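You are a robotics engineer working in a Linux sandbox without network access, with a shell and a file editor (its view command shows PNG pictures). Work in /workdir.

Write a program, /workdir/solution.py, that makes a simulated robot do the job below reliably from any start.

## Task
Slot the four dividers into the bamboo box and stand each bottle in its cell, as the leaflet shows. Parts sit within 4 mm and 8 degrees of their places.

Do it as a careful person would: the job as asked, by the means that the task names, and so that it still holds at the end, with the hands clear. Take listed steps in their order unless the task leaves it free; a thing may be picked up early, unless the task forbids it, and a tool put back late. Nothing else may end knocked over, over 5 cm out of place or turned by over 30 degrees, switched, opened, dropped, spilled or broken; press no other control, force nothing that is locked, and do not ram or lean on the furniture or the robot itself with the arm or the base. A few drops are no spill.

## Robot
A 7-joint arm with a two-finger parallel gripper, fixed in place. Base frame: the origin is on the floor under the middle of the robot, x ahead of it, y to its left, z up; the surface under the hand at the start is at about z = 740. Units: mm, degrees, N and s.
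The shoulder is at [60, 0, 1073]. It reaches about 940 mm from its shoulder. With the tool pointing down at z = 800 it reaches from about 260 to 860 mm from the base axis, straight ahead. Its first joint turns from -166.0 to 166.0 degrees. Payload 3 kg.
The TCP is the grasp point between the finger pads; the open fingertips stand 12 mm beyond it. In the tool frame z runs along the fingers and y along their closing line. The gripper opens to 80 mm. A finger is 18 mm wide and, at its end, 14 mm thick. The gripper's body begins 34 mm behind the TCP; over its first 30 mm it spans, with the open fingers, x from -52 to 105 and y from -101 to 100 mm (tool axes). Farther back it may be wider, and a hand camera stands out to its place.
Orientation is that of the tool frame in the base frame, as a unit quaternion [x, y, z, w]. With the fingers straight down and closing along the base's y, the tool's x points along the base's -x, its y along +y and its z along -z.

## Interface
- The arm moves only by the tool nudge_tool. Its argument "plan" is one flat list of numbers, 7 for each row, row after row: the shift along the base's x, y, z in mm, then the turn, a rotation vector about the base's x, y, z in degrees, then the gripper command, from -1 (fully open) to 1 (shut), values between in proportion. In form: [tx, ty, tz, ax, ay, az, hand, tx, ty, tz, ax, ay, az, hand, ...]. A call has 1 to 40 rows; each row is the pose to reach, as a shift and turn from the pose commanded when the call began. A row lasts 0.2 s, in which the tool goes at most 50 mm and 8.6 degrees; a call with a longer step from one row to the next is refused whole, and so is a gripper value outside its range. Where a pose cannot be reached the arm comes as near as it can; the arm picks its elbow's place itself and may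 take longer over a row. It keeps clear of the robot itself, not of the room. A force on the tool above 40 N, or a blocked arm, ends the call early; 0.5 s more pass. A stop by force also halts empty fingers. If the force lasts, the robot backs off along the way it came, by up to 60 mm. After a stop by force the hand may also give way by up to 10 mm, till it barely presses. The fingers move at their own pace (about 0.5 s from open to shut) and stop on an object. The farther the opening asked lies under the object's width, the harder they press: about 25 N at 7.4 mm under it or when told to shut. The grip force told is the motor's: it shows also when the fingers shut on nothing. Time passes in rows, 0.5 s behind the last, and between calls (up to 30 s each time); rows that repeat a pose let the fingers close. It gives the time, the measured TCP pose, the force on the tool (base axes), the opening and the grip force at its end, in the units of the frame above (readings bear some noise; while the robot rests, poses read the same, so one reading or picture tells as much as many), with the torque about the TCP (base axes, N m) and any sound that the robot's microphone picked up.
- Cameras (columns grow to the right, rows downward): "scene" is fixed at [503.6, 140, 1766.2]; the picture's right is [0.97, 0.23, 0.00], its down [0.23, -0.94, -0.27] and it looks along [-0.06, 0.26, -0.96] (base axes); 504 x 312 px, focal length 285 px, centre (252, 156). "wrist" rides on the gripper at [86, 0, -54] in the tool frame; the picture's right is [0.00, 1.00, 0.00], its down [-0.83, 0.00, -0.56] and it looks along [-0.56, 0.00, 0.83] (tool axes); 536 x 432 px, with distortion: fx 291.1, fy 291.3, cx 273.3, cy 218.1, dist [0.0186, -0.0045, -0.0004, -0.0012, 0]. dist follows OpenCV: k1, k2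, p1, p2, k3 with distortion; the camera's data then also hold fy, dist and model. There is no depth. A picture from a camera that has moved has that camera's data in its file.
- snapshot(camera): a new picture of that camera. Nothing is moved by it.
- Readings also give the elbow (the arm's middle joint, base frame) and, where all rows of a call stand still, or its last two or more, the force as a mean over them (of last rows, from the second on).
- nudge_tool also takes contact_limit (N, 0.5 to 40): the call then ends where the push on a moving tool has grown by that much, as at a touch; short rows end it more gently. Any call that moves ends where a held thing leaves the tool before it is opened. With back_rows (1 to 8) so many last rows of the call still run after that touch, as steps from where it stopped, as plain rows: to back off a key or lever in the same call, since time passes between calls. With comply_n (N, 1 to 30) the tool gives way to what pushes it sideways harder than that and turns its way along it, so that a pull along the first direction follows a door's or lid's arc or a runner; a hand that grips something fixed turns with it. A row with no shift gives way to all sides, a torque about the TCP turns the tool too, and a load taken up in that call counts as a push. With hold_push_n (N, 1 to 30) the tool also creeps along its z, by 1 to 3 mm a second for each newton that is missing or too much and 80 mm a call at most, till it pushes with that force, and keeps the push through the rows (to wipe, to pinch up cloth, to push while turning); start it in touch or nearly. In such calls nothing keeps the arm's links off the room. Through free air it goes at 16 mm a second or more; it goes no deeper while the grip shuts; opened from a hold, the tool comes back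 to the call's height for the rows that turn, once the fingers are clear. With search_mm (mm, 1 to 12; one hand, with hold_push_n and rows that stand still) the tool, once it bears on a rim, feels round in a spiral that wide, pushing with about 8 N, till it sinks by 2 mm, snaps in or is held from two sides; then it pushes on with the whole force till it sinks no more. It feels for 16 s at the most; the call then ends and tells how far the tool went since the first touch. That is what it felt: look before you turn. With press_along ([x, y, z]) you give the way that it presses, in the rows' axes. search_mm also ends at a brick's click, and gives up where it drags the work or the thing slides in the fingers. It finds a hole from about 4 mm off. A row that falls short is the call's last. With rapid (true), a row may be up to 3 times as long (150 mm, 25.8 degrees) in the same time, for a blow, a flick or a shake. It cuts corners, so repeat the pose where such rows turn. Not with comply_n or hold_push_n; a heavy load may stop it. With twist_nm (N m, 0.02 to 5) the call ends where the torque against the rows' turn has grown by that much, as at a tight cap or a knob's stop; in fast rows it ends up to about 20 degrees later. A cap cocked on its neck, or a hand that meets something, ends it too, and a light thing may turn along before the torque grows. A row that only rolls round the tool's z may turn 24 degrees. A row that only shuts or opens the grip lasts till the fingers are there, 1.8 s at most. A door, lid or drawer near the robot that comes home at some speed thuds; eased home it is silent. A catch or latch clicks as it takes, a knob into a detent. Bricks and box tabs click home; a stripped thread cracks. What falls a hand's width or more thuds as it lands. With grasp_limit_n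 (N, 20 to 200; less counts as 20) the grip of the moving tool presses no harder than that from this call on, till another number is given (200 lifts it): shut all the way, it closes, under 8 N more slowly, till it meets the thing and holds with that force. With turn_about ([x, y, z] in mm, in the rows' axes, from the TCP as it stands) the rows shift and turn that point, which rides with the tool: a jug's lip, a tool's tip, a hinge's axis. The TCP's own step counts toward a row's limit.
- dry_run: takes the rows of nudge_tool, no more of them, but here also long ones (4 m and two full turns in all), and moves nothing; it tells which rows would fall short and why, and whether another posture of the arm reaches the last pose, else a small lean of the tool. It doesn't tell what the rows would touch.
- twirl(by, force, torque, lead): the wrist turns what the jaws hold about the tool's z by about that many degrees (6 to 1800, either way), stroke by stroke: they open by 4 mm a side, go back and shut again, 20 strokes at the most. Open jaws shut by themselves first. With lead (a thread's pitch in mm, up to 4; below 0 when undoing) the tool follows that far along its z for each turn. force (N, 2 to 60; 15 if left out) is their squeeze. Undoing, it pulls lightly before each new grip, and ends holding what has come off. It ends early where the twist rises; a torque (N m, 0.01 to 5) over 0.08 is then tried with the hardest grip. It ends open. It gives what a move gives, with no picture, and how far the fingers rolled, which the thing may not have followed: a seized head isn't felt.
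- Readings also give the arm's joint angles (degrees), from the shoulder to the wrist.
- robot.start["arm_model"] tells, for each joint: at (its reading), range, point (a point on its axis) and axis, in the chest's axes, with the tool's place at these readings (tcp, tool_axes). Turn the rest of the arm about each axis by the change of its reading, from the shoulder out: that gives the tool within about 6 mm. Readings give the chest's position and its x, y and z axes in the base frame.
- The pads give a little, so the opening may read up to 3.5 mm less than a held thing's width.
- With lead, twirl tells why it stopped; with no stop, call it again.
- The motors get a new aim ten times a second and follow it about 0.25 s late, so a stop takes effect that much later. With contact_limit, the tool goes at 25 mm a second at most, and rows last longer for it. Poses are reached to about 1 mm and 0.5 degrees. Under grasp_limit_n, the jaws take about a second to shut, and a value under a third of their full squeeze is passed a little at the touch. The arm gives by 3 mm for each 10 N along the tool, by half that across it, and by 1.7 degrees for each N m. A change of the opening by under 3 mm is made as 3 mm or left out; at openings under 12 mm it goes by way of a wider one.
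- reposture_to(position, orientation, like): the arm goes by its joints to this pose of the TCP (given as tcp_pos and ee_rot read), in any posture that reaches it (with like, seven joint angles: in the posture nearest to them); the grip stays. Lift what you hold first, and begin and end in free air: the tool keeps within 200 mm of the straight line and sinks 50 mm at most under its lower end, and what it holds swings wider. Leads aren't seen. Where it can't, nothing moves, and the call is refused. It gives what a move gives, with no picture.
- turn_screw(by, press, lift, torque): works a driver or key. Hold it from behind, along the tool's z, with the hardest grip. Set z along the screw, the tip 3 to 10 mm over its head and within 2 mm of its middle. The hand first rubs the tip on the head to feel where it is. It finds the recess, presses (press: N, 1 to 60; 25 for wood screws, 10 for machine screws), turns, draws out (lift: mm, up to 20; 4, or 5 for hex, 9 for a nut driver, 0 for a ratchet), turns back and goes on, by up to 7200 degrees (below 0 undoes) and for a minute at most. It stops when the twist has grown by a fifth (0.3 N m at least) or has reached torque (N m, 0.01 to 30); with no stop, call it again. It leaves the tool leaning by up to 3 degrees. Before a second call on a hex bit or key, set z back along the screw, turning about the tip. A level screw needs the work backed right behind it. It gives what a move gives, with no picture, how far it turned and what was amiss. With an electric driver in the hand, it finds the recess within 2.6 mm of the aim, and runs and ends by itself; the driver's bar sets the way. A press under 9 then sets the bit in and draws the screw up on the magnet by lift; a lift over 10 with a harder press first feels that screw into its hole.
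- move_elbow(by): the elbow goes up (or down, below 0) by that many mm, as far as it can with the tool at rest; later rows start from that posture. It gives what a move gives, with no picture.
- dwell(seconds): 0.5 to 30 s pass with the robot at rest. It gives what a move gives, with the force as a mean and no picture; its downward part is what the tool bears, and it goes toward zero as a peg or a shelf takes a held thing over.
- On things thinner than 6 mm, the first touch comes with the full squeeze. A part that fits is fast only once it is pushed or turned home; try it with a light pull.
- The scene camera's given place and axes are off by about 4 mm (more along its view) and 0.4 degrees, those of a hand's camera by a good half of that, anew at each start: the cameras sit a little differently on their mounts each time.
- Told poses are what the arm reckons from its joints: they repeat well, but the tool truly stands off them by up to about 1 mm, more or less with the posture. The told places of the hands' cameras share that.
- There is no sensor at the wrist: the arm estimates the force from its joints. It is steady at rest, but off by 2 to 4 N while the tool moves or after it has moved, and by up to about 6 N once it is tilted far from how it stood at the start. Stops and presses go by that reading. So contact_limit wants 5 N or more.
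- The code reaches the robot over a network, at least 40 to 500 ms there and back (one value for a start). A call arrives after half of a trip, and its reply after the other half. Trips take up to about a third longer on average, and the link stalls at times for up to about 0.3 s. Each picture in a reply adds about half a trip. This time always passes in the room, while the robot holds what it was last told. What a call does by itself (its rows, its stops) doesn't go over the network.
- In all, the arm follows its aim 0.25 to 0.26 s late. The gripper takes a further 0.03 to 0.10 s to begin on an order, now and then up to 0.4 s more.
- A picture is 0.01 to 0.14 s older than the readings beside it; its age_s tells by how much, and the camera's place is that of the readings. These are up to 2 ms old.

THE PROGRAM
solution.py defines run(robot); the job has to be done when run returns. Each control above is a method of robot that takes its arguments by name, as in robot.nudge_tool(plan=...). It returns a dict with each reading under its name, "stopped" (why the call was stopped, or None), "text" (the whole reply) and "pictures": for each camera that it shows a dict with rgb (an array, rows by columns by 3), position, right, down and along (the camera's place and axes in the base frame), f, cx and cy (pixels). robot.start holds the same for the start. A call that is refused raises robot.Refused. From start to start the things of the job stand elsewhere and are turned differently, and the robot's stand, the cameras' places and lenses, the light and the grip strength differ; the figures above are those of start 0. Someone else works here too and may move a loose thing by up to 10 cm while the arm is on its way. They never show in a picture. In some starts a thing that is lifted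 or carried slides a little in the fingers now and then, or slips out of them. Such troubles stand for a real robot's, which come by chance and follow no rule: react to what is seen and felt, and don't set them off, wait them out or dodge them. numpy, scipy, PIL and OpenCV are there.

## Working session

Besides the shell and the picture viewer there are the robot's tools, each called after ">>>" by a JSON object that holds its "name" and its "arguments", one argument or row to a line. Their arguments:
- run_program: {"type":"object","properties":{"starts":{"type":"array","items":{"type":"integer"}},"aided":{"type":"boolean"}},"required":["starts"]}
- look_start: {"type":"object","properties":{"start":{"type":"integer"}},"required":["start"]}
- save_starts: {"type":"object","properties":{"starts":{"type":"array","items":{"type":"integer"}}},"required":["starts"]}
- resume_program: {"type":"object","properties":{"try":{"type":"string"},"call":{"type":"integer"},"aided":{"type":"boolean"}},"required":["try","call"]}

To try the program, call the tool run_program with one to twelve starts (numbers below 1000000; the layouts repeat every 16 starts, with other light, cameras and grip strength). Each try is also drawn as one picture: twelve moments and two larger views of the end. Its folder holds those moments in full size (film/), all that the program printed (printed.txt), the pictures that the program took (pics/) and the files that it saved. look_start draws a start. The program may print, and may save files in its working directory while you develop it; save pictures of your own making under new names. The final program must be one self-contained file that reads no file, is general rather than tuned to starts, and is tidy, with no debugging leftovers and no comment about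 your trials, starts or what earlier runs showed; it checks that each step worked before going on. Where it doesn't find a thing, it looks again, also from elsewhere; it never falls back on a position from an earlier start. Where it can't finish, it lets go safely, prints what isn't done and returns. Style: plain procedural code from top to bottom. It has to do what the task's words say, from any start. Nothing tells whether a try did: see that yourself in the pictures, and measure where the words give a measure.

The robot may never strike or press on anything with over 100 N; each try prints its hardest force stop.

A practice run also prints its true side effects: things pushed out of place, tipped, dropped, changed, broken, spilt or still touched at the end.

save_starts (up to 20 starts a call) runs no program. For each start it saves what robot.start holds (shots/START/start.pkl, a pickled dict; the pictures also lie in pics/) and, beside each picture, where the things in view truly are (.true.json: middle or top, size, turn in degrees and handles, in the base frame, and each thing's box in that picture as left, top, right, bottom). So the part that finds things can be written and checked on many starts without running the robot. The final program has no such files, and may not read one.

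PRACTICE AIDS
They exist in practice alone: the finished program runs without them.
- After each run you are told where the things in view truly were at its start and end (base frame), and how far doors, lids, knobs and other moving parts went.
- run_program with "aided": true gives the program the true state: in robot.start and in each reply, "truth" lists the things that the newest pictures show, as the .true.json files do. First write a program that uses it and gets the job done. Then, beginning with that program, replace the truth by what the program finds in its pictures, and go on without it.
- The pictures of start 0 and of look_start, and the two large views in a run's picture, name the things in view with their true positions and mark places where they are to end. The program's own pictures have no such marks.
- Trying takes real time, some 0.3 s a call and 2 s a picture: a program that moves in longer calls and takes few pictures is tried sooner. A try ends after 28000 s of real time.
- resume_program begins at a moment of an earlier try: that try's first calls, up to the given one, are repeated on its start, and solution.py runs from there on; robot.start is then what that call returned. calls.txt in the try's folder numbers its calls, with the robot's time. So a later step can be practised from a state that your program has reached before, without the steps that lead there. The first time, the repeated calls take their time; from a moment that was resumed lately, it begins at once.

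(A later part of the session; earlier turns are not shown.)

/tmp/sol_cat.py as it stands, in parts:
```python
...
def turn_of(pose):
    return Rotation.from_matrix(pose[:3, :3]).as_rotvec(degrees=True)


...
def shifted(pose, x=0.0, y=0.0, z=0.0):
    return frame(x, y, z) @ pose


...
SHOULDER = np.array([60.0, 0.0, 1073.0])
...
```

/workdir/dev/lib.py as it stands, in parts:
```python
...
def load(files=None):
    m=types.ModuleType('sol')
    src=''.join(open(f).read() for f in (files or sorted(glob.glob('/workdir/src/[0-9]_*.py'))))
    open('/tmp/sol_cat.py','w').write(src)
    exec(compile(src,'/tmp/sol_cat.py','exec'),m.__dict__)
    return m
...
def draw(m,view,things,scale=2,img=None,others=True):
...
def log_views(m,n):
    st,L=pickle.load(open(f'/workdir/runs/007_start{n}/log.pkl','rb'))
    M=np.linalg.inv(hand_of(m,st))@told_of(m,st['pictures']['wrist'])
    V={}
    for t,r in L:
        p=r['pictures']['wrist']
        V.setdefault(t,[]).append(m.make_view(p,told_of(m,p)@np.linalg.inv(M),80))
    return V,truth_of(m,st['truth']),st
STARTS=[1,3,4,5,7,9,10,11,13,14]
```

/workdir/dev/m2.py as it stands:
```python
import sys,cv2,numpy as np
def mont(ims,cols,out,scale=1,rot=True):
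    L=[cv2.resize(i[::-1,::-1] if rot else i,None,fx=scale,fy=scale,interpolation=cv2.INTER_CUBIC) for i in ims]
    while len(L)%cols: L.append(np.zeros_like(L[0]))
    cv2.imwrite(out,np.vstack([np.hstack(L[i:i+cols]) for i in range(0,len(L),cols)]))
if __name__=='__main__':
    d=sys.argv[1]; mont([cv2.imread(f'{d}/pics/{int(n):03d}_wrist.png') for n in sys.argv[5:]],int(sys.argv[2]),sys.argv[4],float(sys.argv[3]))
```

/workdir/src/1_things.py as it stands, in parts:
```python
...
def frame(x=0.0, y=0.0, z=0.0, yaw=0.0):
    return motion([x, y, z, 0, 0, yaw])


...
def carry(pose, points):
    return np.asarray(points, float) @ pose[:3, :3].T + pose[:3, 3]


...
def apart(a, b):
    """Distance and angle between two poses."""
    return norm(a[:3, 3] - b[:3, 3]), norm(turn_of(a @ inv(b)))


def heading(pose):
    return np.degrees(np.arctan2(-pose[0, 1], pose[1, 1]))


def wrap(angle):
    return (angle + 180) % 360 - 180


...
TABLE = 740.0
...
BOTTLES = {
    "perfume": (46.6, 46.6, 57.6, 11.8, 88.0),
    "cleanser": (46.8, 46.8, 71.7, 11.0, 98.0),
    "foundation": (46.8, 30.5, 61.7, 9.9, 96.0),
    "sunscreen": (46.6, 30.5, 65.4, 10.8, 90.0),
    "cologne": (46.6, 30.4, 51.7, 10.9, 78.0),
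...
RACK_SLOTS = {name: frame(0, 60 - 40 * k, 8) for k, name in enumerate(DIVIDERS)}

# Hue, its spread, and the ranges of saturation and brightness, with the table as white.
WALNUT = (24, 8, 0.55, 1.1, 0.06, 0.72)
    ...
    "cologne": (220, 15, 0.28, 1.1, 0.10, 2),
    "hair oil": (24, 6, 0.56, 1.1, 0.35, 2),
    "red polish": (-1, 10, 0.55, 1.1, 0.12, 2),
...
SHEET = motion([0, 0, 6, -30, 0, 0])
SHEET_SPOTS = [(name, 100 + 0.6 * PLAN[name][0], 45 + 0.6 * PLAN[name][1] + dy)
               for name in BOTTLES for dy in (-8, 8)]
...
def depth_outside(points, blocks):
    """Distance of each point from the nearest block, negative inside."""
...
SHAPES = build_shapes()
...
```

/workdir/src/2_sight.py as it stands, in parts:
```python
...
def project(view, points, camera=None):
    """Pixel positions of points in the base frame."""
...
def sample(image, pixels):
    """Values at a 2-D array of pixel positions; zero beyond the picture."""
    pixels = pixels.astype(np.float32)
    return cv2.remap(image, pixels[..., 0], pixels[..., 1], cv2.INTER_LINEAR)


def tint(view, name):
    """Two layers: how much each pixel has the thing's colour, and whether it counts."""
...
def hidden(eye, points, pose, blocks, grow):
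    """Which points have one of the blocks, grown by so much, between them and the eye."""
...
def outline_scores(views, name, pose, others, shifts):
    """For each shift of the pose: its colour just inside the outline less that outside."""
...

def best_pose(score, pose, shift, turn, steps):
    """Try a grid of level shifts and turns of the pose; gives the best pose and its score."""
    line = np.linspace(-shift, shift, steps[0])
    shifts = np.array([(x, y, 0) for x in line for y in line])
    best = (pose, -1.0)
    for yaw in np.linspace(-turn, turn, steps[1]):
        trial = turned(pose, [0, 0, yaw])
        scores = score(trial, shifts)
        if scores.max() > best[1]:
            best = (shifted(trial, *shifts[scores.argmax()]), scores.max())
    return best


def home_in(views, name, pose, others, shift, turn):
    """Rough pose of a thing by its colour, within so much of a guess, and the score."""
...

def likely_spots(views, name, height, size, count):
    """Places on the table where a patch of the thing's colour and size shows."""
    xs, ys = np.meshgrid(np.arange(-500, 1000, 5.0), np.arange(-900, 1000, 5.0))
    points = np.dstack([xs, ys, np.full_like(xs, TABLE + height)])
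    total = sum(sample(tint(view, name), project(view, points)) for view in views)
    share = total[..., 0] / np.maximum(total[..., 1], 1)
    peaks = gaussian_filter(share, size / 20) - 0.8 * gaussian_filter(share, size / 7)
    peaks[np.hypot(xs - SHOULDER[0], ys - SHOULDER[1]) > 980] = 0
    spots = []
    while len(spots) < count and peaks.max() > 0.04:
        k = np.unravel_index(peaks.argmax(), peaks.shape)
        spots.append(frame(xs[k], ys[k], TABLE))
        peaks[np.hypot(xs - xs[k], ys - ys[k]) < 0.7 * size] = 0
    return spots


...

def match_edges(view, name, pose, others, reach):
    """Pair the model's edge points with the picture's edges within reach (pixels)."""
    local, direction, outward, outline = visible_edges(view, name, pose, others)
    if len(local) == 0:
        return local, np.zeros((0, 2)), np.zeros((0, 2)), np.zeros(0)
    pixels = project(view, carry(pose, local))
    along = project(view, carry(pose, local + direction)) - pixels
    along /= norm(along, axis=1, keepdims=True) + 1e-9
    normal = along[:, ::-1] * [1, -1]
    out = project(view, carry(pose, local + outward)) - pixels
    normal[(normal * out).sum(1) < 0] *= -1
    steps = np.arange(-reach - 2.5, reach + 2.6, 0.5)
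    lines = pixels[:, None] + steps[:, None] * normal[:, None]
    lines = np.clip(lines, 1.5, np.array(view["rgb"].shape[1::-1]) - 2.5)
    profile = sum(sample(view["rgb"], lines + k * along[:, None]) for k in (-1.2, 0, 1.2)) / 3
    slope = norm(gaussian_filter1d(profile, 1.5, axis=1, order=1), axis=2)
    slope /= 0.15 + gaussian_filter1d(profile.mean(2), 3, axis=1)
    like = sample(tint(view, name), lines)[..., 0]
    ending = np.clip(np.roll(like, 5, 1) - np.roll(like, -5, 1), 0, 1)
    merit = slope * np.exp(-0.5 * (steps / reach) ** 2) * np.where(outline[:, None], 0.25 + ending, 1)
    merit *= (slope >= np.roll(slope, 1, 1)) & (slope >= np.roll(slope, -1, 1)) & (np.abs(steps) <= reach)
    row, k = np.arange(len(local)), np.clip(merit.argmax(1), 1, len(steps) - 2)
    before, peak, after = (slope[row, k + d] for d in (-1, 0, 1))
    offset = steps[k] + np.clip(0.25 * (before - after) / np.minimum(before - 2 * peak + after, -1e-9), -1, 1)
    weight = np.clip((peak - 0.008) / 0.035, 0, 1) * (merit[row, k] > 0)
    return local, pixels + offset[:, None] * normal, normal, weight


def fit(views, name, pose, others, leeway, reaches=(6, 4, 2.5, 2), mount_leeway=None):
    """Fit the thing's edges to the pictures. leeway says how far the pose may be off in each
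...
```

```bash
cd /workdir && python3 - <<'EOF'
s=open('src/2_sight.py').read()
a=s.index('def likely_spots'); b=s.index('def match_edges')
new='''def sweep(views, probes, yaws, count):
    """The best poses on the whole table for a pattern of probes: colour, point, weight."""
    xs, ys = np.meshgrid(np.arange(-500, 1150, 5.0), np.arange(-1100, 1100, 5.0))
    maps = {}
    for name, z in {(name, point[2]) for name, point, _ in probes}:
        points = np.dstack([xs, ys, np.full_like(xs, TABLE + z)])
        total = sum(sample(tint(view, name), project(view, points)) for view in views)
        maps[name, z] = gaussian_filter(total[..., 0] / np.maximum(total[..., 1], 1), 0.7)
    best, best_yaw = np.zeros_like(xs), np.zeros_like(xs)
    for yaw in yaws:
        cells = np.rint(carry(frame(yaw=yaw), [p[1] for p in probes])[:, 1::-1] / 5).astype(int)
        score = sum(weight * np.roll(maps[name, point[2]], -cell, (0, 1))
                    for (name, point, weight), cell in zip(probes, cells))
        best, best_yaw = np.maximum(score, best), np.where(score > best, yaw, best_yaw)
    poses = []
    while len(poses) < count and best.max() > 0.05:
        k = np.unravel_index(best.argmax(), best.shape)
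        poses.append(frame(xs[k], ys[k], TABLE, best_yaw[k]))
        best[np.hypot(xs - xs[k], ys - ys[k]) < 35] = 0
    return poses


def likely_poses(views, name):
    """Places on the table where a patch of the thing's colour and shape shows."""
    height = BOTTLES[name][2] - 15 if name in BOTTLES else 7 if name == "box" else 40
    line = np.arange(-160, 161, 5.0)
    points = np.array([(x, y, height) for x in line for y in line])
    depth = depth_outside(points, SHAPES[name])
    probes = []
    for part, weight in ((points[depth < 0], 1), (points[(depth > 20) & (depth < 30)], -0.8)):
        part = part[np.random.default_rng(0).permutation(len(part))[:32]]
        probes += [(name, point, weight / len(part)) for point in part]
    if name in BOTTLES:
        return sweep(views, probes, range(0, 180, 45), 6)
    return sweep(views, probes, range(0, 360, 12), 2)


def find_leaflet(views):
    """Pose of the sheet, from its coloured spots; None if it does not show."""
    sheet = frame(-100, -22, 0) @ SHEET
    probes = [(name, carry(sheet, (x, 0, z)), 1 / len(SHEET_SPOTS)) for name, x, z in SHEET_SPOTS]

    def score(trial, shifts):
        sums = sum(sample(tint(view, name), project(view, carry(trial, point) + shifts[None]))[0]
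                   for view in views for name, point, _ in probes)
        return sums[:, 0] / (sums[:, 1] + 10)

    found = [best_pose(score, pose, 8, 8, (9, 9)) for pose in sweep(views, probes, range(0, 360, 6), 3)]
    pose, value = max(found, key=lambda f: f[1], default=(None, 0))
    return pose @ sheet if value > 0.27 else None


'''
open('src/2_sight.py','w').write(s[:a]+new+s[b:])
s=open('src/1_things.py').read()
s=s.replace('"hair oil": (24, 6, 0.56, 1.1, 0.35, 2)','"hair oil": (23, 6, 0.56, 1.1, 0.52, 2)')
open('src/1_things.py','w').write(s)
EOF
cd dev && cat > t1.py <<'EOF'
from lib import *
m=load()
LT={1:(663,747,-36),3:(550,713,-44),4:(621,712,-42),5:(541,783,-42),7:(512,810,-57),9:(699,769,-37),10:(589,698,-48),11:(798,246,-80),12:(623,647,-50),13:(435,805,-52),14:(681,710,-44),15:(624,678,-41)}
for n in [int(a) for a in sys.argv[1:]] or STARTS:
    V,T,st=log_views(m,n); vs=V['survey']
    T['full rack']=T['long divider']@np.linalg.inv(m.RACK_SLOTS['long divider'])
    out=[]; t0=time.time()
    for name in ['box','full rack']+list(m.BOTTLES):
        res=[]
        for sp in m.likely_poses(vs,name):
            p,s=m.home_in(vs,name,sp,{},25 if name not in m.BOTTLES else 15,18 if name not in m.BOTTLES else 90)
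            p2,share,cnt,_=m.fit(vs,name,p,{},(5,5,2,.3,.3,5))
            res.append((s*share,s,share,m.norm(p2[:2,3]-T[name][:2,3]),m.wrap(m.heading(p2)-m.heading(T[name]))))
        res.sort(reverse=True)
        wrong=max([r[0] for r in res if r[3]>20],default=0)
        out.append('%s %.2f(%.2f) d%.0f y%.0f'%(name[:4],res[0][0],wrong,res[0][3],(res[0][4]+45)%90-45))
    l=m.find_leaflet(vs); L=m.frame(*LT[n][:2],740,LT[n][2])@m.frame(0,-96.5,0)@m.SHEET
    print(n,'; '.join(out),'leaf',None if l is None else np.round(m.apart(l,L)), '%.1fs'%(time.time()-t0))
EOF
python3 t1.py
```

```text
1 box 0.72(0.00) d4 y0; full 0.47(0.11) d5 y0; perf 0.64(0.08) d4 y-0; clea 0.66(0.02) d4 y-1; foun 0.64(0.15) d5 y-3; suns 0.60(0.05) d3 y1; colo 0.67(0.11) d3 y2; hair 0.41(0.11) d3 y-5; red  0.46(0.08) d3 y-13; pink 0.56(0.06) d3 y9 leaf [4. 0.] 6.5s
3 box 0.64(0.00) d2 y0; full 0.45(0.11) d3 y-0; perf 0.66(0.16) d6 y-0; clea 0.40(0.13) d7 y1; foun 0.63(0.12) d6 y1; suns 0.58(0.09) d4 y-1; colo 0.56(0.11) d7 y-2; hair 0.26(0.18) d9 y7; red  0.53(0.17) d3 y-6; pink 0.54(0.14) d4 y4 leaf [7. 0.] 5.8s
4 box 0.59(0.00) d1 y0; full 0.35(0.08) d3 y0; perf 0.60(0.07) d1 y2; clea 0.47(0.02) d1 y1; foun 0.58(0.31) d4 y-3; suns 0.51(0.09) d1 y-2; colo 0.47(0.17) d1 y5; hair 0.37(0.16) d1 y-1; red  0.26(0.07) d1 y25; pink 0.61(0.05) d2 y2 leaf [8. 0.] 5.8s
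5 box 0.73(0.00) d3 y0; full 0.39(0.09) d3 y-0; perf 0.49(0.10) d1 y4; clea 0.47(0.06) d1 y-1; foun 0.57(0.14) d5 y7; suns 0.62(0.08) d2 y-1; colo 0.48(0.18) d1 y-2; hair 0.44(0.12) d1 y-2; red  0.35(0.09) d1 y-1; pink 0.51(0.05) d1 y6 leaf [12.  0.] 5.9s
7 box 0.70(0.00) d5 y0; full 0.36(0.09) d6 y-0; perf 0.48(0.16) d3 y3; clea 0.51(0.14) d3 y-5; foun 0.56(0.14) d3 y0; suns 0.55(0.06) d3 y4; colo 0.49(0.06) d3 y-2; hair 0.52(0.11) d5 y-1; red  0.46(0.16) d4 y4; pink 0.61(0.06) d7 y-2 leaf [12.  1.] 5.7s
9 box 0.77(0.00) d7 y-1; full 0.50(0.16) d7 y-0; perf 0.63(0.13) d5 y-3; clea 0.64(0.04) d5 y0; foun 0.75(0.10) d4 y-2; suns 0.59(0.07) d5 y0; colo 0.71(0.16) d5 y1; hair 0.69(0.10) d6 y-1; red  0.77(0.10) d6 y-2; pink 0.60(0.07) d4 y-6 leaf [9. 1.] 5.7s
10 box 0.77(0.23) d3 y-0; full 0.35(0.08) d2 y1; perf 0.50(0.09) d5 y4; clea 0.50(0.06) d1 y-4; foun 0.12(0.12) d707 y-17; suns 0.56(0.06) d2 y-2; colo 0.51(0.14) d3 y-1; hair 0.47(0.10) d3 y4; red  0.40(0.09) d4 y-19; pink 0.62(0.06) d2 y-6 leaf [10.  2.] 5.6s
11 box 0.81(0.00) d3 y0; full 0.33(0.00) d6 y-1; perf 0.61(0.09) d3 y1; clea 0.57(0.10) d2 y-4; foun 0.69(0.14) d3 y1; suns 0.44(0.07) d3 y-0; colo 0.54(0.09) d4 y-2; hair 0.46(0.17) d3 y1; red  0.59(0.09) d2 y1; pink 0.68(0.05) d2 y2 leaf [7. 0.] 5.7s
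13 box 0.83(0.00) d1 y-0; full 0.46(0.11) d1 y-0; perf 0.73(0.14) d1 y0; clea 0.76(0.15) d2 y-1; foun 0.77(0.17) d1 y-0; suns 0.60(0.06) d1 y-4; colo 0.57(0.21) d1 y-1; hair 0.32(0.15) d3 y-17; red  0.66(0.10) d1 y3; pink 0.73(0.10) d1 y1 leaf [8. 0.] 6.1s
14 box 0.80(0.00) d2 y-0; full 0.40(0.09) d4 y0; perf 0.62(0.07) d2 y0; clea 0.76(0.24) d2 y-0; foun 0.70(0.09) d2 y-1; suns 0.70(0.10) d1 y-1; colo 0.54(0.12) d1 y0; hair 0.53(0.11) d1 y4; red  0.59(0.08) d0 y-2; pink 0.69(0.12) d2 y9 leaf [9. 0.] 5.9s
```

```bash
cd /workdir/dev && cat > t4.py <<'EOF'
from lib import *
m=load()
V,T,st=log_views(m,10); vs=V['survey']
ims=[draw(m,v,{'foundation':T['foundation']},1) for v in vs]+[cv2.cvtColor((m.tint(v,'foundation')[...,0]*255).astype(np.uint8),cv2.COLOR_GRAY2BGR) for v in vs]
mont(ims,3,'a.png',0.8)
print(T['foundation'][:2,3],[np.round(p[:2,3]) for p in m.likely_poses(vs,'foundation')], m.home_in(vs,'foundation',T['foundation'],{},15,90)[1])
EOF
python3 t4.py
```

```text
[523. 245.] [array([935., 750.]), array([830., 850.]), array([505., 870.]), array([915., 780.]), array([115., 650.]), array([485., 900.])] 0.6681994847629381
```

View /workdir/dev/a.png

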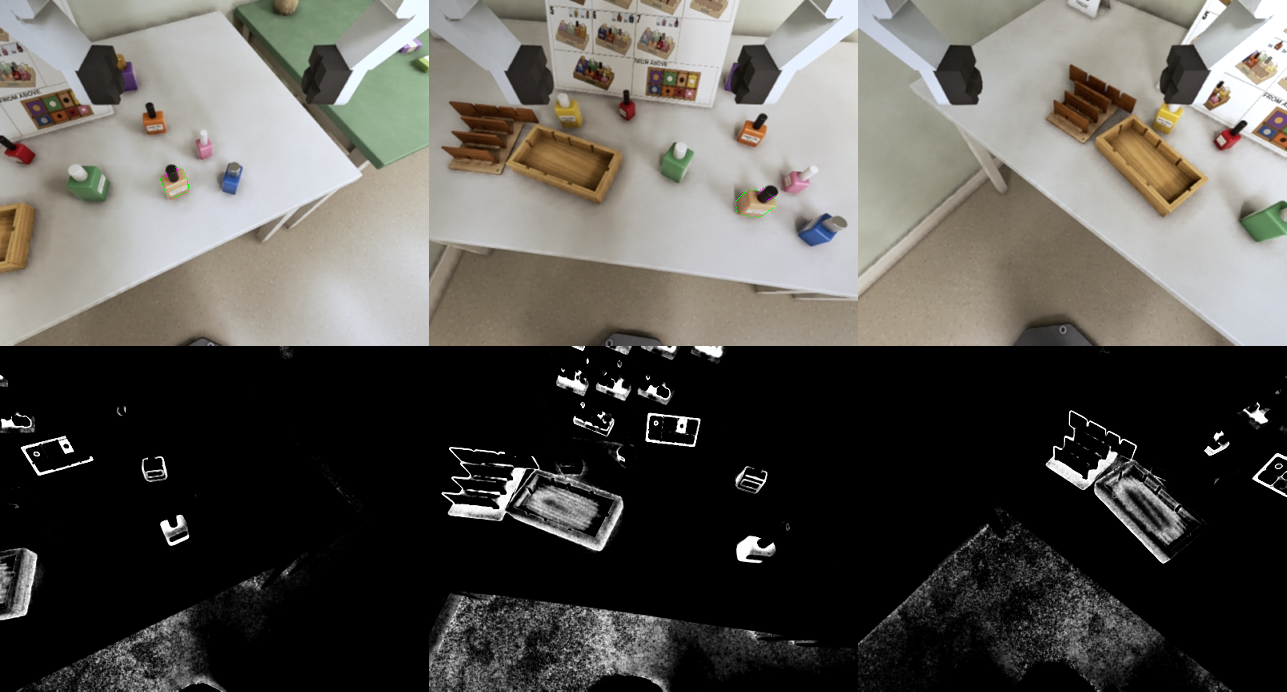

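```bash
cd /workdir && python3 - <<'EOF'
s=open('src/2_sight.py').read()
s=s.replace('''def sweep(views, probes, yaws, count):
    """The best poses on the whole table for a pattern of probes: colour, point, weight."""''','''def sweep(views, probes, yaws, count, radius=960):
    """The best poses within the radius for a pattern of probes: colour, point, weight."""''')
s=s.replace('''    poses = []
    while len(poses) < count''','''    best[np.hypot(xs - SHOULDER[0], ys - SHOULDER[1]) > radius] = 0
    poses = []
    while len(poses) < count''')
s=s.replace("range(0, 180, 45), 6)","range(0, 180, 45), 14)").replace("range(0, 360, 6), 3)","range(0, 360, 6), 3, 1100)")
open('src/2_sight.py','w').write(s)
EOF
cd dev && cat > t5.py <<'EOF'
from lib import *
np.set_printoptions(precision=2,suppress=True,linewidth=200)
m=load()
def vec(p): return np.r_[p[:3,3],m.turn_of(p)]
for n in [int(a) for a in sys.argv[1:]] or STARTS:
    V,T,st=log_views(m,n); vs=V['box']
    oth={k:p for k,p in T.items() if k!='box'}
    t0=time.time()
    p0=m.shifted(T['box'],4,-3,0)
    r=[m.fit(vs,'box',p0@m.frame(yaw=y),oth,(8,8,3,.05,.05,3),(10,7,4,2.5,2,2),(4,4,4,.4,.4,.4)) for y in (0,180)]
    p,share,cnt,M=r[0]
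    print(n,'share %.2f/%.2f'%(r[0][1],r[1][1]),'box',vec(np.linalg.inv(T['box'])@p),'mount',vec(M),'%.1fs'%(time.time()-t0))
    for v in sum(V.values(),[]): v['camera']=v['told']@M
    print('   per view',*[vec(np.linalg.inv(p)@m.fit([v],'box',p,oth,(5,5,3,.02,.02,3))[0])[[0,1,2,5]] for v in vs])
    print('   survey flip',['%.2f'%m.fit(V['survey'],'box',p0@m.frame(yaw=y),oth,(8,8,3,.05,.05,3))[1] for y in (0,180)], 'single flip',['%.2f/%.2f'%tuple(m.fit([v],'box',p0@m.frame(yaw=y),oth,(8,8,3,.05,.05,3))[1] for y in (0,180)) for v in vs])
EOF
python3 t5.py
```

```text
1 share 0.90/0.81 box [ 2.14 -0.61  1.06 -0.03 -0.13  1.34] mount [-2.88 -0.35 -3.4  -0.2   0.55 -1.02] 0.6s
   per view [ 0.2   0.04  0.37 -0.05] [-0.24  0.15  0.23 -0.06] [ 0.05 -0.07 -0.14  0.06] [-0.06  0.14 -0.28 -0.05]
   survey flip ['0.43', '0.44'] single flip ['0.95/0.88', '0.84/0.69', '0.53/0.46', '0.95/0.87']
3 share 0.94/0.86 box [ 0.5  -0.27  1.28 -0.1   0.01  0.76] mount [ 1.71 -1.05 -2.5  -0.06  0.19 -0.14] 0.6s
   per view [0.16 0.08 0.21 0.04] [-0.06 -0.09 -0.04 -0.03] [-0.11  0.1  -0.24 -0.04] [ 0.    0.22 -0.57  0.06]
   survey flip ['0.80', '0.76'] single flip ['0.96/0.88', '0.72/0.66', '0.65/0.62', '0.51/0.51']
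4 share 0.87/0.78 box [-0.16  0.22 -0.32  0.02 -0.02  0.57] mount [ 0.85  0.7  -1.86  0.    0.04 -0.07] 0.7s
   per view [-0.07  0.1  -0.22  0.1 ] [0.06 0.04 0.03 0.  ] [ 0.33  0.11  0.25 -0.11] [ 0.06 -0.06  0.02  0.  ]
   survey flip ['0.77', '0.73'] single flip ['0.89/0.82', '0.93/0.84', '0.83/0.74', '0.88/0.81']
5 share 0.90/0.80 box [-0.37 -0.24  1.05 -0.05 -0.    0.28] mount [ 0.15  2.22 -7.45  0.04  0.12  0.11] 0.6s
   per view [-0.    0.16 -0.31  0.06] [ 0.01  0.03  0.01 -0.02] [ 0.04 -0.25 -0.    0.04] [-0.08  0.02  0.26 -0.01]
   survey flip ['0.88', '0.82'] single flip ['0.92/0.83', '0.57/0.57', '0.49/0.49', '0.61/0.60']
7 share 0.96/0.88 box [-0.63  0.38  2.77  0.04  0.04  0.69] mount [ 0.26  0.27 -9.29 -0.07  0.21 -0.76] 0.7s
   per view [-0.47 -0.03  0.17  0.  ] [ 0.09  0.07  0.09 -0.03] [ 0.38 -0.    0.04 -0.06] [-0.01 -0.15 -0.21  0.02]
   survey flip ['0.71', '0.68'] single flip ['0.97/0.88', '0.72/0.71', '0.70/0.70', '0.71/0.71']
9 share 0.94/0.87 box [-0.17  0.66  1.5  -0.03 -0.06 -0.79] mount [ 1.33  0.96 -6.03  0.2  -0.22  0.07] 0.6s
   per view [ 0.01  0.08 -0.06  0.06] [ 0.07 -0.14  0.41  0.06] [-0.04  0.08 -0.06  0.02] [-0.02 -0.02 -0.07 -0.1 ]
   survey flip ['0.93', '0.91'] single flip ['0.96/0.51', '0.64/0.59', '0.56/0.53', '0.68/0.64']
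10 share 0.94/0.84 box [-0.31  0.11 -0.24 -0.07 -0.06  0.12] mount [ 2.31 -0.48 -1.07 -0.26  0.07 -0.11] 0.7s
   per view [ 0.15 -0.11 -0.16 -0.05] [-0.27  0.    0.45  0.01] [-0.12  0.05 -0.14  0.01] [-0.04  0.11 -0.15  0.01]
   survey flip ['0.90', '0.83'] single flip ['0.89/0.81', '0.64/0.63', '0.68/0.66', '0.95/0.86']
11 share 0.92/0.55 box [ 0.49  0.71  0.69 -0.09 -0.07 -0.4 ] mount [ 0.33 -1.29 -3.12 -0.03 -0.09  0.35] 0.7s
   per view [ 0.27 -0.27 -0.37 -0.03] [-0.03  0.09  0.35 -0.05] [-0.26 -0.02  0.01  0.07] [-0.04  0.26 -0.25  0.01]
   survey flip ['0.74', '0.67'] single flip ['0.74/0.53', '0.74/0.70', '0.61/0.56', '0.54/0.51']
13 share 0.97/0.88 box [ 0.86 -0.21  1.49 -0.01 -0.01 -0.11] mount [ 0.16 -1.15  1.25  0.06  0.02 -0.34] 0.7s
   per view [ 0.07  0.15 -0.23  0.1 ] [-0.01 -0.02 -0.07 -0.01] [-0.05  0.13  0.25 -0.03] [-0.06  0.02  0.14 -0.  ]
   survey flip ['0.87', '0.83'] single flip ['0.98/0.89', '0.96/0.85', '0.98/0.89', '0.96/0.91']
14 share 0.92/0.85 box [ 0.75 -0.11 -1.87  0.   -0.05 -0.15] mount [ 1.58 -1.71  0.1  -0.2  -0.02 -0.08] 0.7s
   per view [-0.01 -0.01  0.02  0.  ] [ 0.04 -0.01 -0.09  0.05] [-0.04 -0.05  0.04 -0.07] [ 0.07  0.04 -0.    0.01]
   survey flip ['0.94', '0.85'] single flip ['0.78/0.74', '0.61/0.59', '0.64/0.63', '0.70/0.69']
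```

```bash
cd /workdir/dev && cat > t6.py <<'EOF'
from lib import *
np.set_printoptions(precision=2,suppress=True,linewidth=200)
m=load()
def vec(p): return np.r_[p[:3,3],m.turn_of(p)]
best={}
for n in STARTS:
    V,T,st=log_views(m,n); vs=V['box']
    oth={k:p for k,p in T.items() if k!='box'}
    p,_=m.home_in(vs,'box',m.shifted(T['box'],4,-3,0),oth,10,4)
    allv=V['survey']+[vs[0],vs[1],vs[3]]
    p,share,cnt,M=m.fit(allv,'box',p,oth,(8,8,1,.05,.05,3),(8,6,4,2.5,2,2),(4,4,4,.4,.4,.4))
    print(n,'share %.2f'%share,'box',vec(np.linalg.inv(T['box'])@p),'mount',vec(M))
    for v in sum(V.values(),[]): v['camera']=v['told']@M
    for name,(l,w,b,c,h) in m.BOTTLES.items():
        for v in sum(V.values(),[]):
            for s in (1,-1):
                P=T[name]; e=m.carry(np.linalg.inv(P),v['camera'][:3,3])-[0,s*w/2,b/2]
                q=s*e[1]/m.norm(e)**2
                xs,zs=np.meshgrid(np.arange(-25,25,1/3),np.arange(75,0,-1/3))
                pts=m.carry(P,np.dstack([-s*xs,np.full_like(xs,s*w/2),zs])); px=m.project(v,pts)
                if m.sample(m.tint(v,name),px)[...,1].min()<0.9: continue
                if q>best.get(name,(0,))[0]: best[name]=(q,m.sample(v['rgb'],px))
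ims=[]
for name in m.BOTTLES:
    im=np.clip(best[name][1]*200,0,255).astype(np.uint8)[...,::-1].copy()
    for z in range(0,75,10): cv2.putText(im,str(z),(0,int((75-z)*3)),0,0.35,(255,0,0)); cv2.line(im,(14,(75-z)*3),(22,(75-z)*3),(255,0,0))
    ims.append(im)
mont(ims,8,'a.png',1,False)
EOF
python3 t6.py
```

```text
1 share 0.92 box [ 2.21 -0.36  2.43 -0.04 -0.1  -0.11] mount [ 1.39  0.37 -4.56 -0.13 -0.43  0.07]
3 share 0.94 box [ 0.59 -0.28  1.63 -0.07  0.02  0.43] mount [ 2.15 -1.41 -2.66 -0.18  0.1   0.16]
4 share 0.87 box [-0.26  0.24  0.09 -0.   -0.04  0.39] mount [ 0.74  0.8  -2.27 -0.03  0.07  0.14]
5 share 0.90 box [-0.37 -0.21  0.82 -0.03 -0.    0.32] mount [ 0.17  1.74 -7.13 -0.04  0.12  0.05]
7 share 0.94 box [-0.73  0.37  3.18  0.02  0.01  0.06] mount [ 1.27 -0.44 -9.57 -0.26 -0.02 -0.2 ]
9 share 0.95 box [-0.14  0.57  1.08 -0.02 -0.05 -0.41] mount [ 0.17  1.11 -5.37  0.29  0.06 -0.21]
10 share 0.93 box [-0.21  0.07  0.77 -0.03 -0.02 -0.27] mount [ 3.47 -0.1  -1.79 -0.29 -0.19  0.16]
11 share 0.89 box [ 0.69  0.66  1.8  -0.02 -0.03 -0.  ] mount [ 0.19 -0.85 -3.96 -0.04 -0.05 -0.11]
13 share 0.94 box [ 0.91 -0.23  1.31  0.03 -0.02 -0.37] mount [ 0.49 -2.55  1.44 -0.24 -0.06 -0.09]
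14 share 0.91 box [ 0.85 -0.16 -0.95 -0.   -0.04  0.09] mount [ 1.23 -0.4  -0.66  0.    0.08 -0.26]
```

View /workdir/dev/a.png

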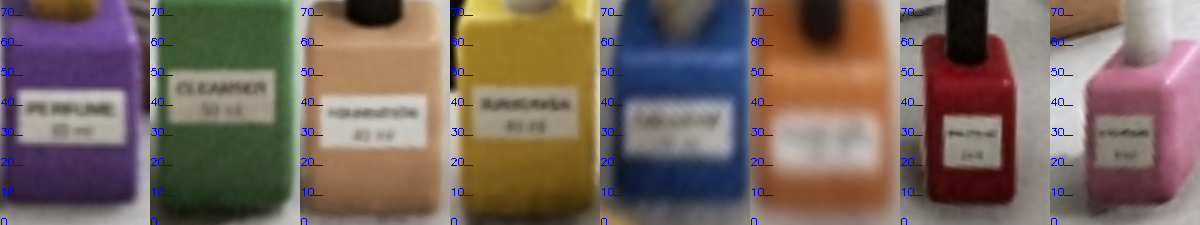

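```bash
cd /workdir && python3 - <<'EOF'
s=open('src/2_sight.py').read()
a=s.index('def best_pose'); b=s.index('def match_edges')
new='''def best_pose(score, pose, shift, turn, steps, plane=None):
    """Try a grid of shifts and turns in a plane (level, if none is given).
    Gives the best pose and its score."""
    plane = frame(*pose[:3, 3]) if plane is None else plane
    line = np.linspace(-shift, shift, steps[0])
    shifts = np.array([(x, y, 0) for x in line for y in line]) @ plane[:3, :3].T
    best = (pose, -1.0)
    for angle in np.linspace(-turn, turn, steps[1]) if steps[1] > 1 else [0]:
        trial = plane @ frame(yaw=angle) @ inv(plane) @ pose
        scores = score(trial, shifts)
        if scores.max() > best[1]:
            best = (shifted(trial, *shifts[scores.argmax()]), scores.max())
    return best


def home_in(views, name, pose, others, shift, turn, plane=None):
    """Rough pose of a thing by its colour, within so much of a guess, and the score."""
    def score(trial, shifts):
        return outline_scores(views, name, trial, others, shifts)

    step = min(15 if name in BOTTLES and plane is None else 6, turn)
    pose, _ = best_pose(score, pose, shift, turn, (11, 2 * int(turn / step) + 1), plane)
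    pose, _ = best_pose(score, pose, max(shift / 3, 3), step, (7, 5), plane)
    return best_pose(score, pose, 2, step / 3, (5, 5), plane)


def sweep(views, probes, yaws, count, centre, radius):
    """The best poses round the centre for a pattern of probes: colour, point, weight."""
    line = np.arange(-radius - 200, radius + 200, 5.0)
    xs, ys = np.meshgrid(centre[0] + line, centre[1] + line)
    maps = {}
    for name, z in {(name, point[2]) for name, point, _ in probes}:
        points = np.dstack([xs, ys, np.full_like(xs, TABLE + z)])
        total = sum(sample(tint(view, name), project(view, points)) for view in views)
        maps[name, z] = gaussian_filter(total[..., 0] / np.maximum(total[..., 1], 1), 0.7)
    best, best_yaw = np.zeros_like(xs), np.zeros_like(xs)
    for yaw in yaws:
        cells = np.rint(carry(frame(yaw=yaw), [p[1] for p in probes])[:, 1::-1] / 5).astype(int)
        score = sum(weight * np.roll(maps[name, point[2]], -cell, (0, 1))
                    for (name, point, weight), cell in zip(probes, cells))
        best, best_yaw = np.maximum(score, best), np.where(score > best, yaw, best_yaw)
    best[np.hypot(xs - centre[0], ys - centre[1]) > radius] = 0
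    poses = []
    while len(poses) < count and best.max() > 0.05:
        k = np.unravel_index(best.argmax(), best.shape)
        poses.append(frame(xs[k], ys[k], TABLE, best_yaw[k]))
        best[np.hypot(xs - xs[k], ys - ys[k]) < 35] = 0
    return poses


def likely_poses(views, name, centre, radius):
    """Places on the table where a patch of the thing's colour and shape shows."""
    height = BOTTLES[name][2] - 15 if name in BOTTLES else 7 if name == "box" else 40
    line = np.arange(-160, 161, 5.0)
    points = np.array([(x, y, height) for x in line for y in line])
    depth = depth_outside(points, SHAPES[name])
    probes = []
    for part, weight in ((points[depth < 0], 1), (points[(depth > 20) & (depth < 30)], -0.8)):
        part = part[np.random.default_rng(0).permutation(len(part))[:32]]
        probes += [(name, point, weight / len(part)) for point in part]
    if name in BOTTLES:
        return sweep(views, probes, range(0, 180, 45), 3 + int(radius / 80), centre, radius)
    return sweep(views, probes, range(0, 360, 12), 2, centre, radius)


def find_leaflet(views):
    """Pose of the sheet, from its coloured spots; None if it does not show."""
    sheet = frame(-100, -22, 0) @ SHEET
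    probes = [(name, carry(sheet, (x, 0, z)), 1 / len(SHEET_SPOTS)) for name, x, z in SHEET_SPOTS]

    def score(trial, shifts):
        sums = sum(sample(tint(view, name), project(view, carry(trial, point) + shifts[None]))[0]
                   for view in views for name, point, _ in probes)
        return sums[:, 0] / (sums[:, 1] + 10)

    found = [best_pose(score, pose, 8, 8, (9, 9))
             for pose in sweep(views, probes, range(0, 360, 6), 3, SHOULDER, 1100)]
    pose, value = max(found, key=lambda f: f[1], default=(None, 0))
    return pose @ sheet if value > 0.27 else None


'''
s=s[:a]+new+s[b:]
s+='''

def label_sides(views, name, pose, others):
    """A square bottle's pose, given a quarter turn if its labels are on the x faces."""
    width, body = BOTTLES[name][1:3]
    patch = [(x, width / 2, 0.55 * body + z) for x in (-5, 0, 5) for z in (-4, 0, 4)]
    vote = 0
    for view, quarter in itertools.product(views, range(4)):
        face = pose @ frame(yaw=90 * quarter)
        eye, points = view["camera"][:3, 3], carry(face, patch)
        facing = (eye - points[4]) @ face[:3, 1] / norm(eye - points[4])
        seen = ~np.any([hidden(eye, points, at, SHAPES[other], 2) for other, at in others.items()], 0)
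        like, counts = sample(tint(view, name), project(view, points)[None])[0].T
        vote += (-1) ** quarter * max(facing - 0.1, 0) * ((0.4 * counts - like) * seen).sum()
    return pose @ frame(yaw=90) if vote < 0 else pose


def settle(views, name, guess, others, shift, turn):
    """Pose of a thing that stands near the guess, and how well it agrees with the pictures."""
    pose, score = home_in(views, name, guess, others, shift, turn)
    pose, share, count, _ = fit(views, name, pose, others, STANDING)
    if name in BOTTLES and BOTTLES[name][0] == BOTTLES[name][1]:
        pose = label_sides(views, name, pose, others)
    return pose, score * share * min(count / 30, 1)


def search(views, name, others, centre=SHOULDER, radius=960):
    """Best pose of a standing thing within the radius, and how well it agrees."""
    found = [(None, 0)]
    for guess in likely_poses(views, name, centre, radius):
        if name in BOTTLES:
            if elbow_room(guess, others) > 8:
                found.append(settle(views, name, guess, others, 15, 90))
        else:
            found.append(settle(views, name, guess, others, 25, 18))
    pose, quality = max(found, key=lambda f: f[1])
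    if name == "box" and quality > 0:
        pose = max((fit(views, name, pose @ frame(yaw=yaw), others, STANDING) for yaw in (0, 180)),
                   key=lambda f: f[1])[0]
    return pose, quality


def elbow_room(pose, others):
    """How far a spot on the table is from the other things."""
    column = pose[:3, 3] + [[0, 0, 4], [0, 0, 35]]
    return min((depth_outside(carry(inv(at), column), SHAPES[other]).min()
                for other, at in others.items()), default=1000)
'''
open('src/2_sight.py','w').write(s)
s=open('src/1_things.py').read()
s=s.replace('''# Hue, its spread''','''# How far a fit may take a standing thing from its rough pose: shifts, then turns.
STANDING = (4, 4, 0.03, 0.01, 0.01, 6)

# Hue, its spread''')
open('src/1_things.py','w').write(s)
EOF
cd dev && cat > t1.py <<'EOF'
from lib import *
m=load()
for n in [int(a) for a in sys.argv[1:]] or STARTS:
    V,T,st=log_views(m,n); vs=V['survey']
    T['full rack']=T['long divider']@np.linalg.inv(m.RACK_SLOTS['long divider'])
    out=[]; t0=time.time()
    P={'leaflet':m.find_leaflet(vs)}
    for name in ['box','full rack']+list(m.BOTTLES):
        p,q=m.search(vs,name,P); P[name]=p
        y=m.wrap(m.heading(p)-m.heading(T[name]))
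        out.append('%s %.2f d%.0f y%.0f'%(name[:4],q,m.norm(p[:2,3]-T[name][:2,3]),(y+90)%180-90 if name in m.BOTTLES else y))
    print(n,'; '.join(out), '%.1fs'%(time.time()-t0))
EOF
python3 t1.py
```

```text
1 box 0.63 d3 y-0; full 0.45 d3 y-0; perf 0.62 d3 y0; clea 0.55 d3 y1; foun 0.59 d4 y-3; suns 0.61 d3 y2; colo 0.67 d3 y-0; hair 0.40 d3 y-5; red  0.44 d3 y-13; pink 0.57 d3 y8 8.2s
3 box 0.57 d3 y0; full 0.46 d3 y-0; perf 0.59 d5 y-0; clea 0.39 d5 y1; foun 0.63 d5 y2; suns 0.58 d4 y-1; colo 0.56 d6 y-4; hair 0.27 d8 y4; red  0.53 d3 y-6; pink 0.54 d4 y4 7.7s
4 box 0.60 d1 y0; full 0.33 d3 y0; perf 0.59 d1 y2; clea 0.48 d1 y1; foun 0.59 d4 y-4; suns 0.51 d1 y-2; colo 0.49 d1 y7; hair 0.35 d1 y-3; red  0.34 d3 y-36; pink 0.61 d2 y1 7.6s
5 box 0.43 d3 y0; full 0.36 d2 y-0; perf 0.41 d3 y-1; clea 0.39 d2 y-6; foun 0.57 d6 y7; suns 0.47 d2 y-1; colo 0.47 d2 y-3; hair 0.36 d3 y-4; red  0.33 d2 y-0; pink 0.46 d3 y4 7.7s
7 box 0.44 d1 y1; full 0.35 d2 y0; perf 0.50 d3 y6; clea 0.46 d1 y-6; foun 0.44 d3 y-1; suns 0.47 d3 y7; colo 0.51 d3 y-3; hair 0.45 d7 y-1; red  0.38 d3 y1; pink 0.64 d7 y-2 8.2s
9 box 0.64 d2 y-1; full 0.51 d4 y-0; perf 0.55 d2 y-4; clea 0.63 d3 y-0; foun 0.63 d4 y-2; suns 0.56 d5 y-0; colo 0.70 d3 y-2; hair 0.61 d3 y1; red  0.70 d4 y-2; pink 0.55 d3 y-9 8.6s
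10 box 0.75 d3 y-0; full 0.43 d5 y0; perf 0.51 d5 y5; clea 0.50 d1 y-5; foun 0.62 d2 y1; suns 0.57 d2 y-1; colo 0.52 d3 y-1; hair 0.49 d3 y3; red  0.40 d3 y-18; pink 0.61 d2 y-6 7.1s
11 box 0.77 d1 y-0; full 0.34 d5 y-1; perf 0.56 d3 y2; clea 0.54 d1 y-3; foun 0.66 d2 y3; suns 0.40 d2 y2; colo 0.46 d4 y-2; hair 0.45 d3 y3; red  0.59 d3 y-89; pink 0.69 d2 y2 7.5s
13 box 0.78 d1 y-1; full 0.48 d2 y0; perf 0.73 d1 y1; clea 0.76 d3 y-1; foun 0.69 d1 y1; suns 0.60 d1 y-4; colo 0.58 d1 y-1; hair 0.37 d2 y-10; red  0.62 d1 y5; pink 0.73 d1 y1 7.4s
14 box 0.81 d1 y-0; full 0.45 d3 y-0; perf 0.62 d2 y-0; clea 0.76 d2 y-0; foun 0.70 d2 y-1; suns 0.70 d1 y-1; colo 0.54 d1 y0; hair 0.53 d1 y3; red  0.60 d0 y-2; pink 0.70 d1 y7 8.7s
```

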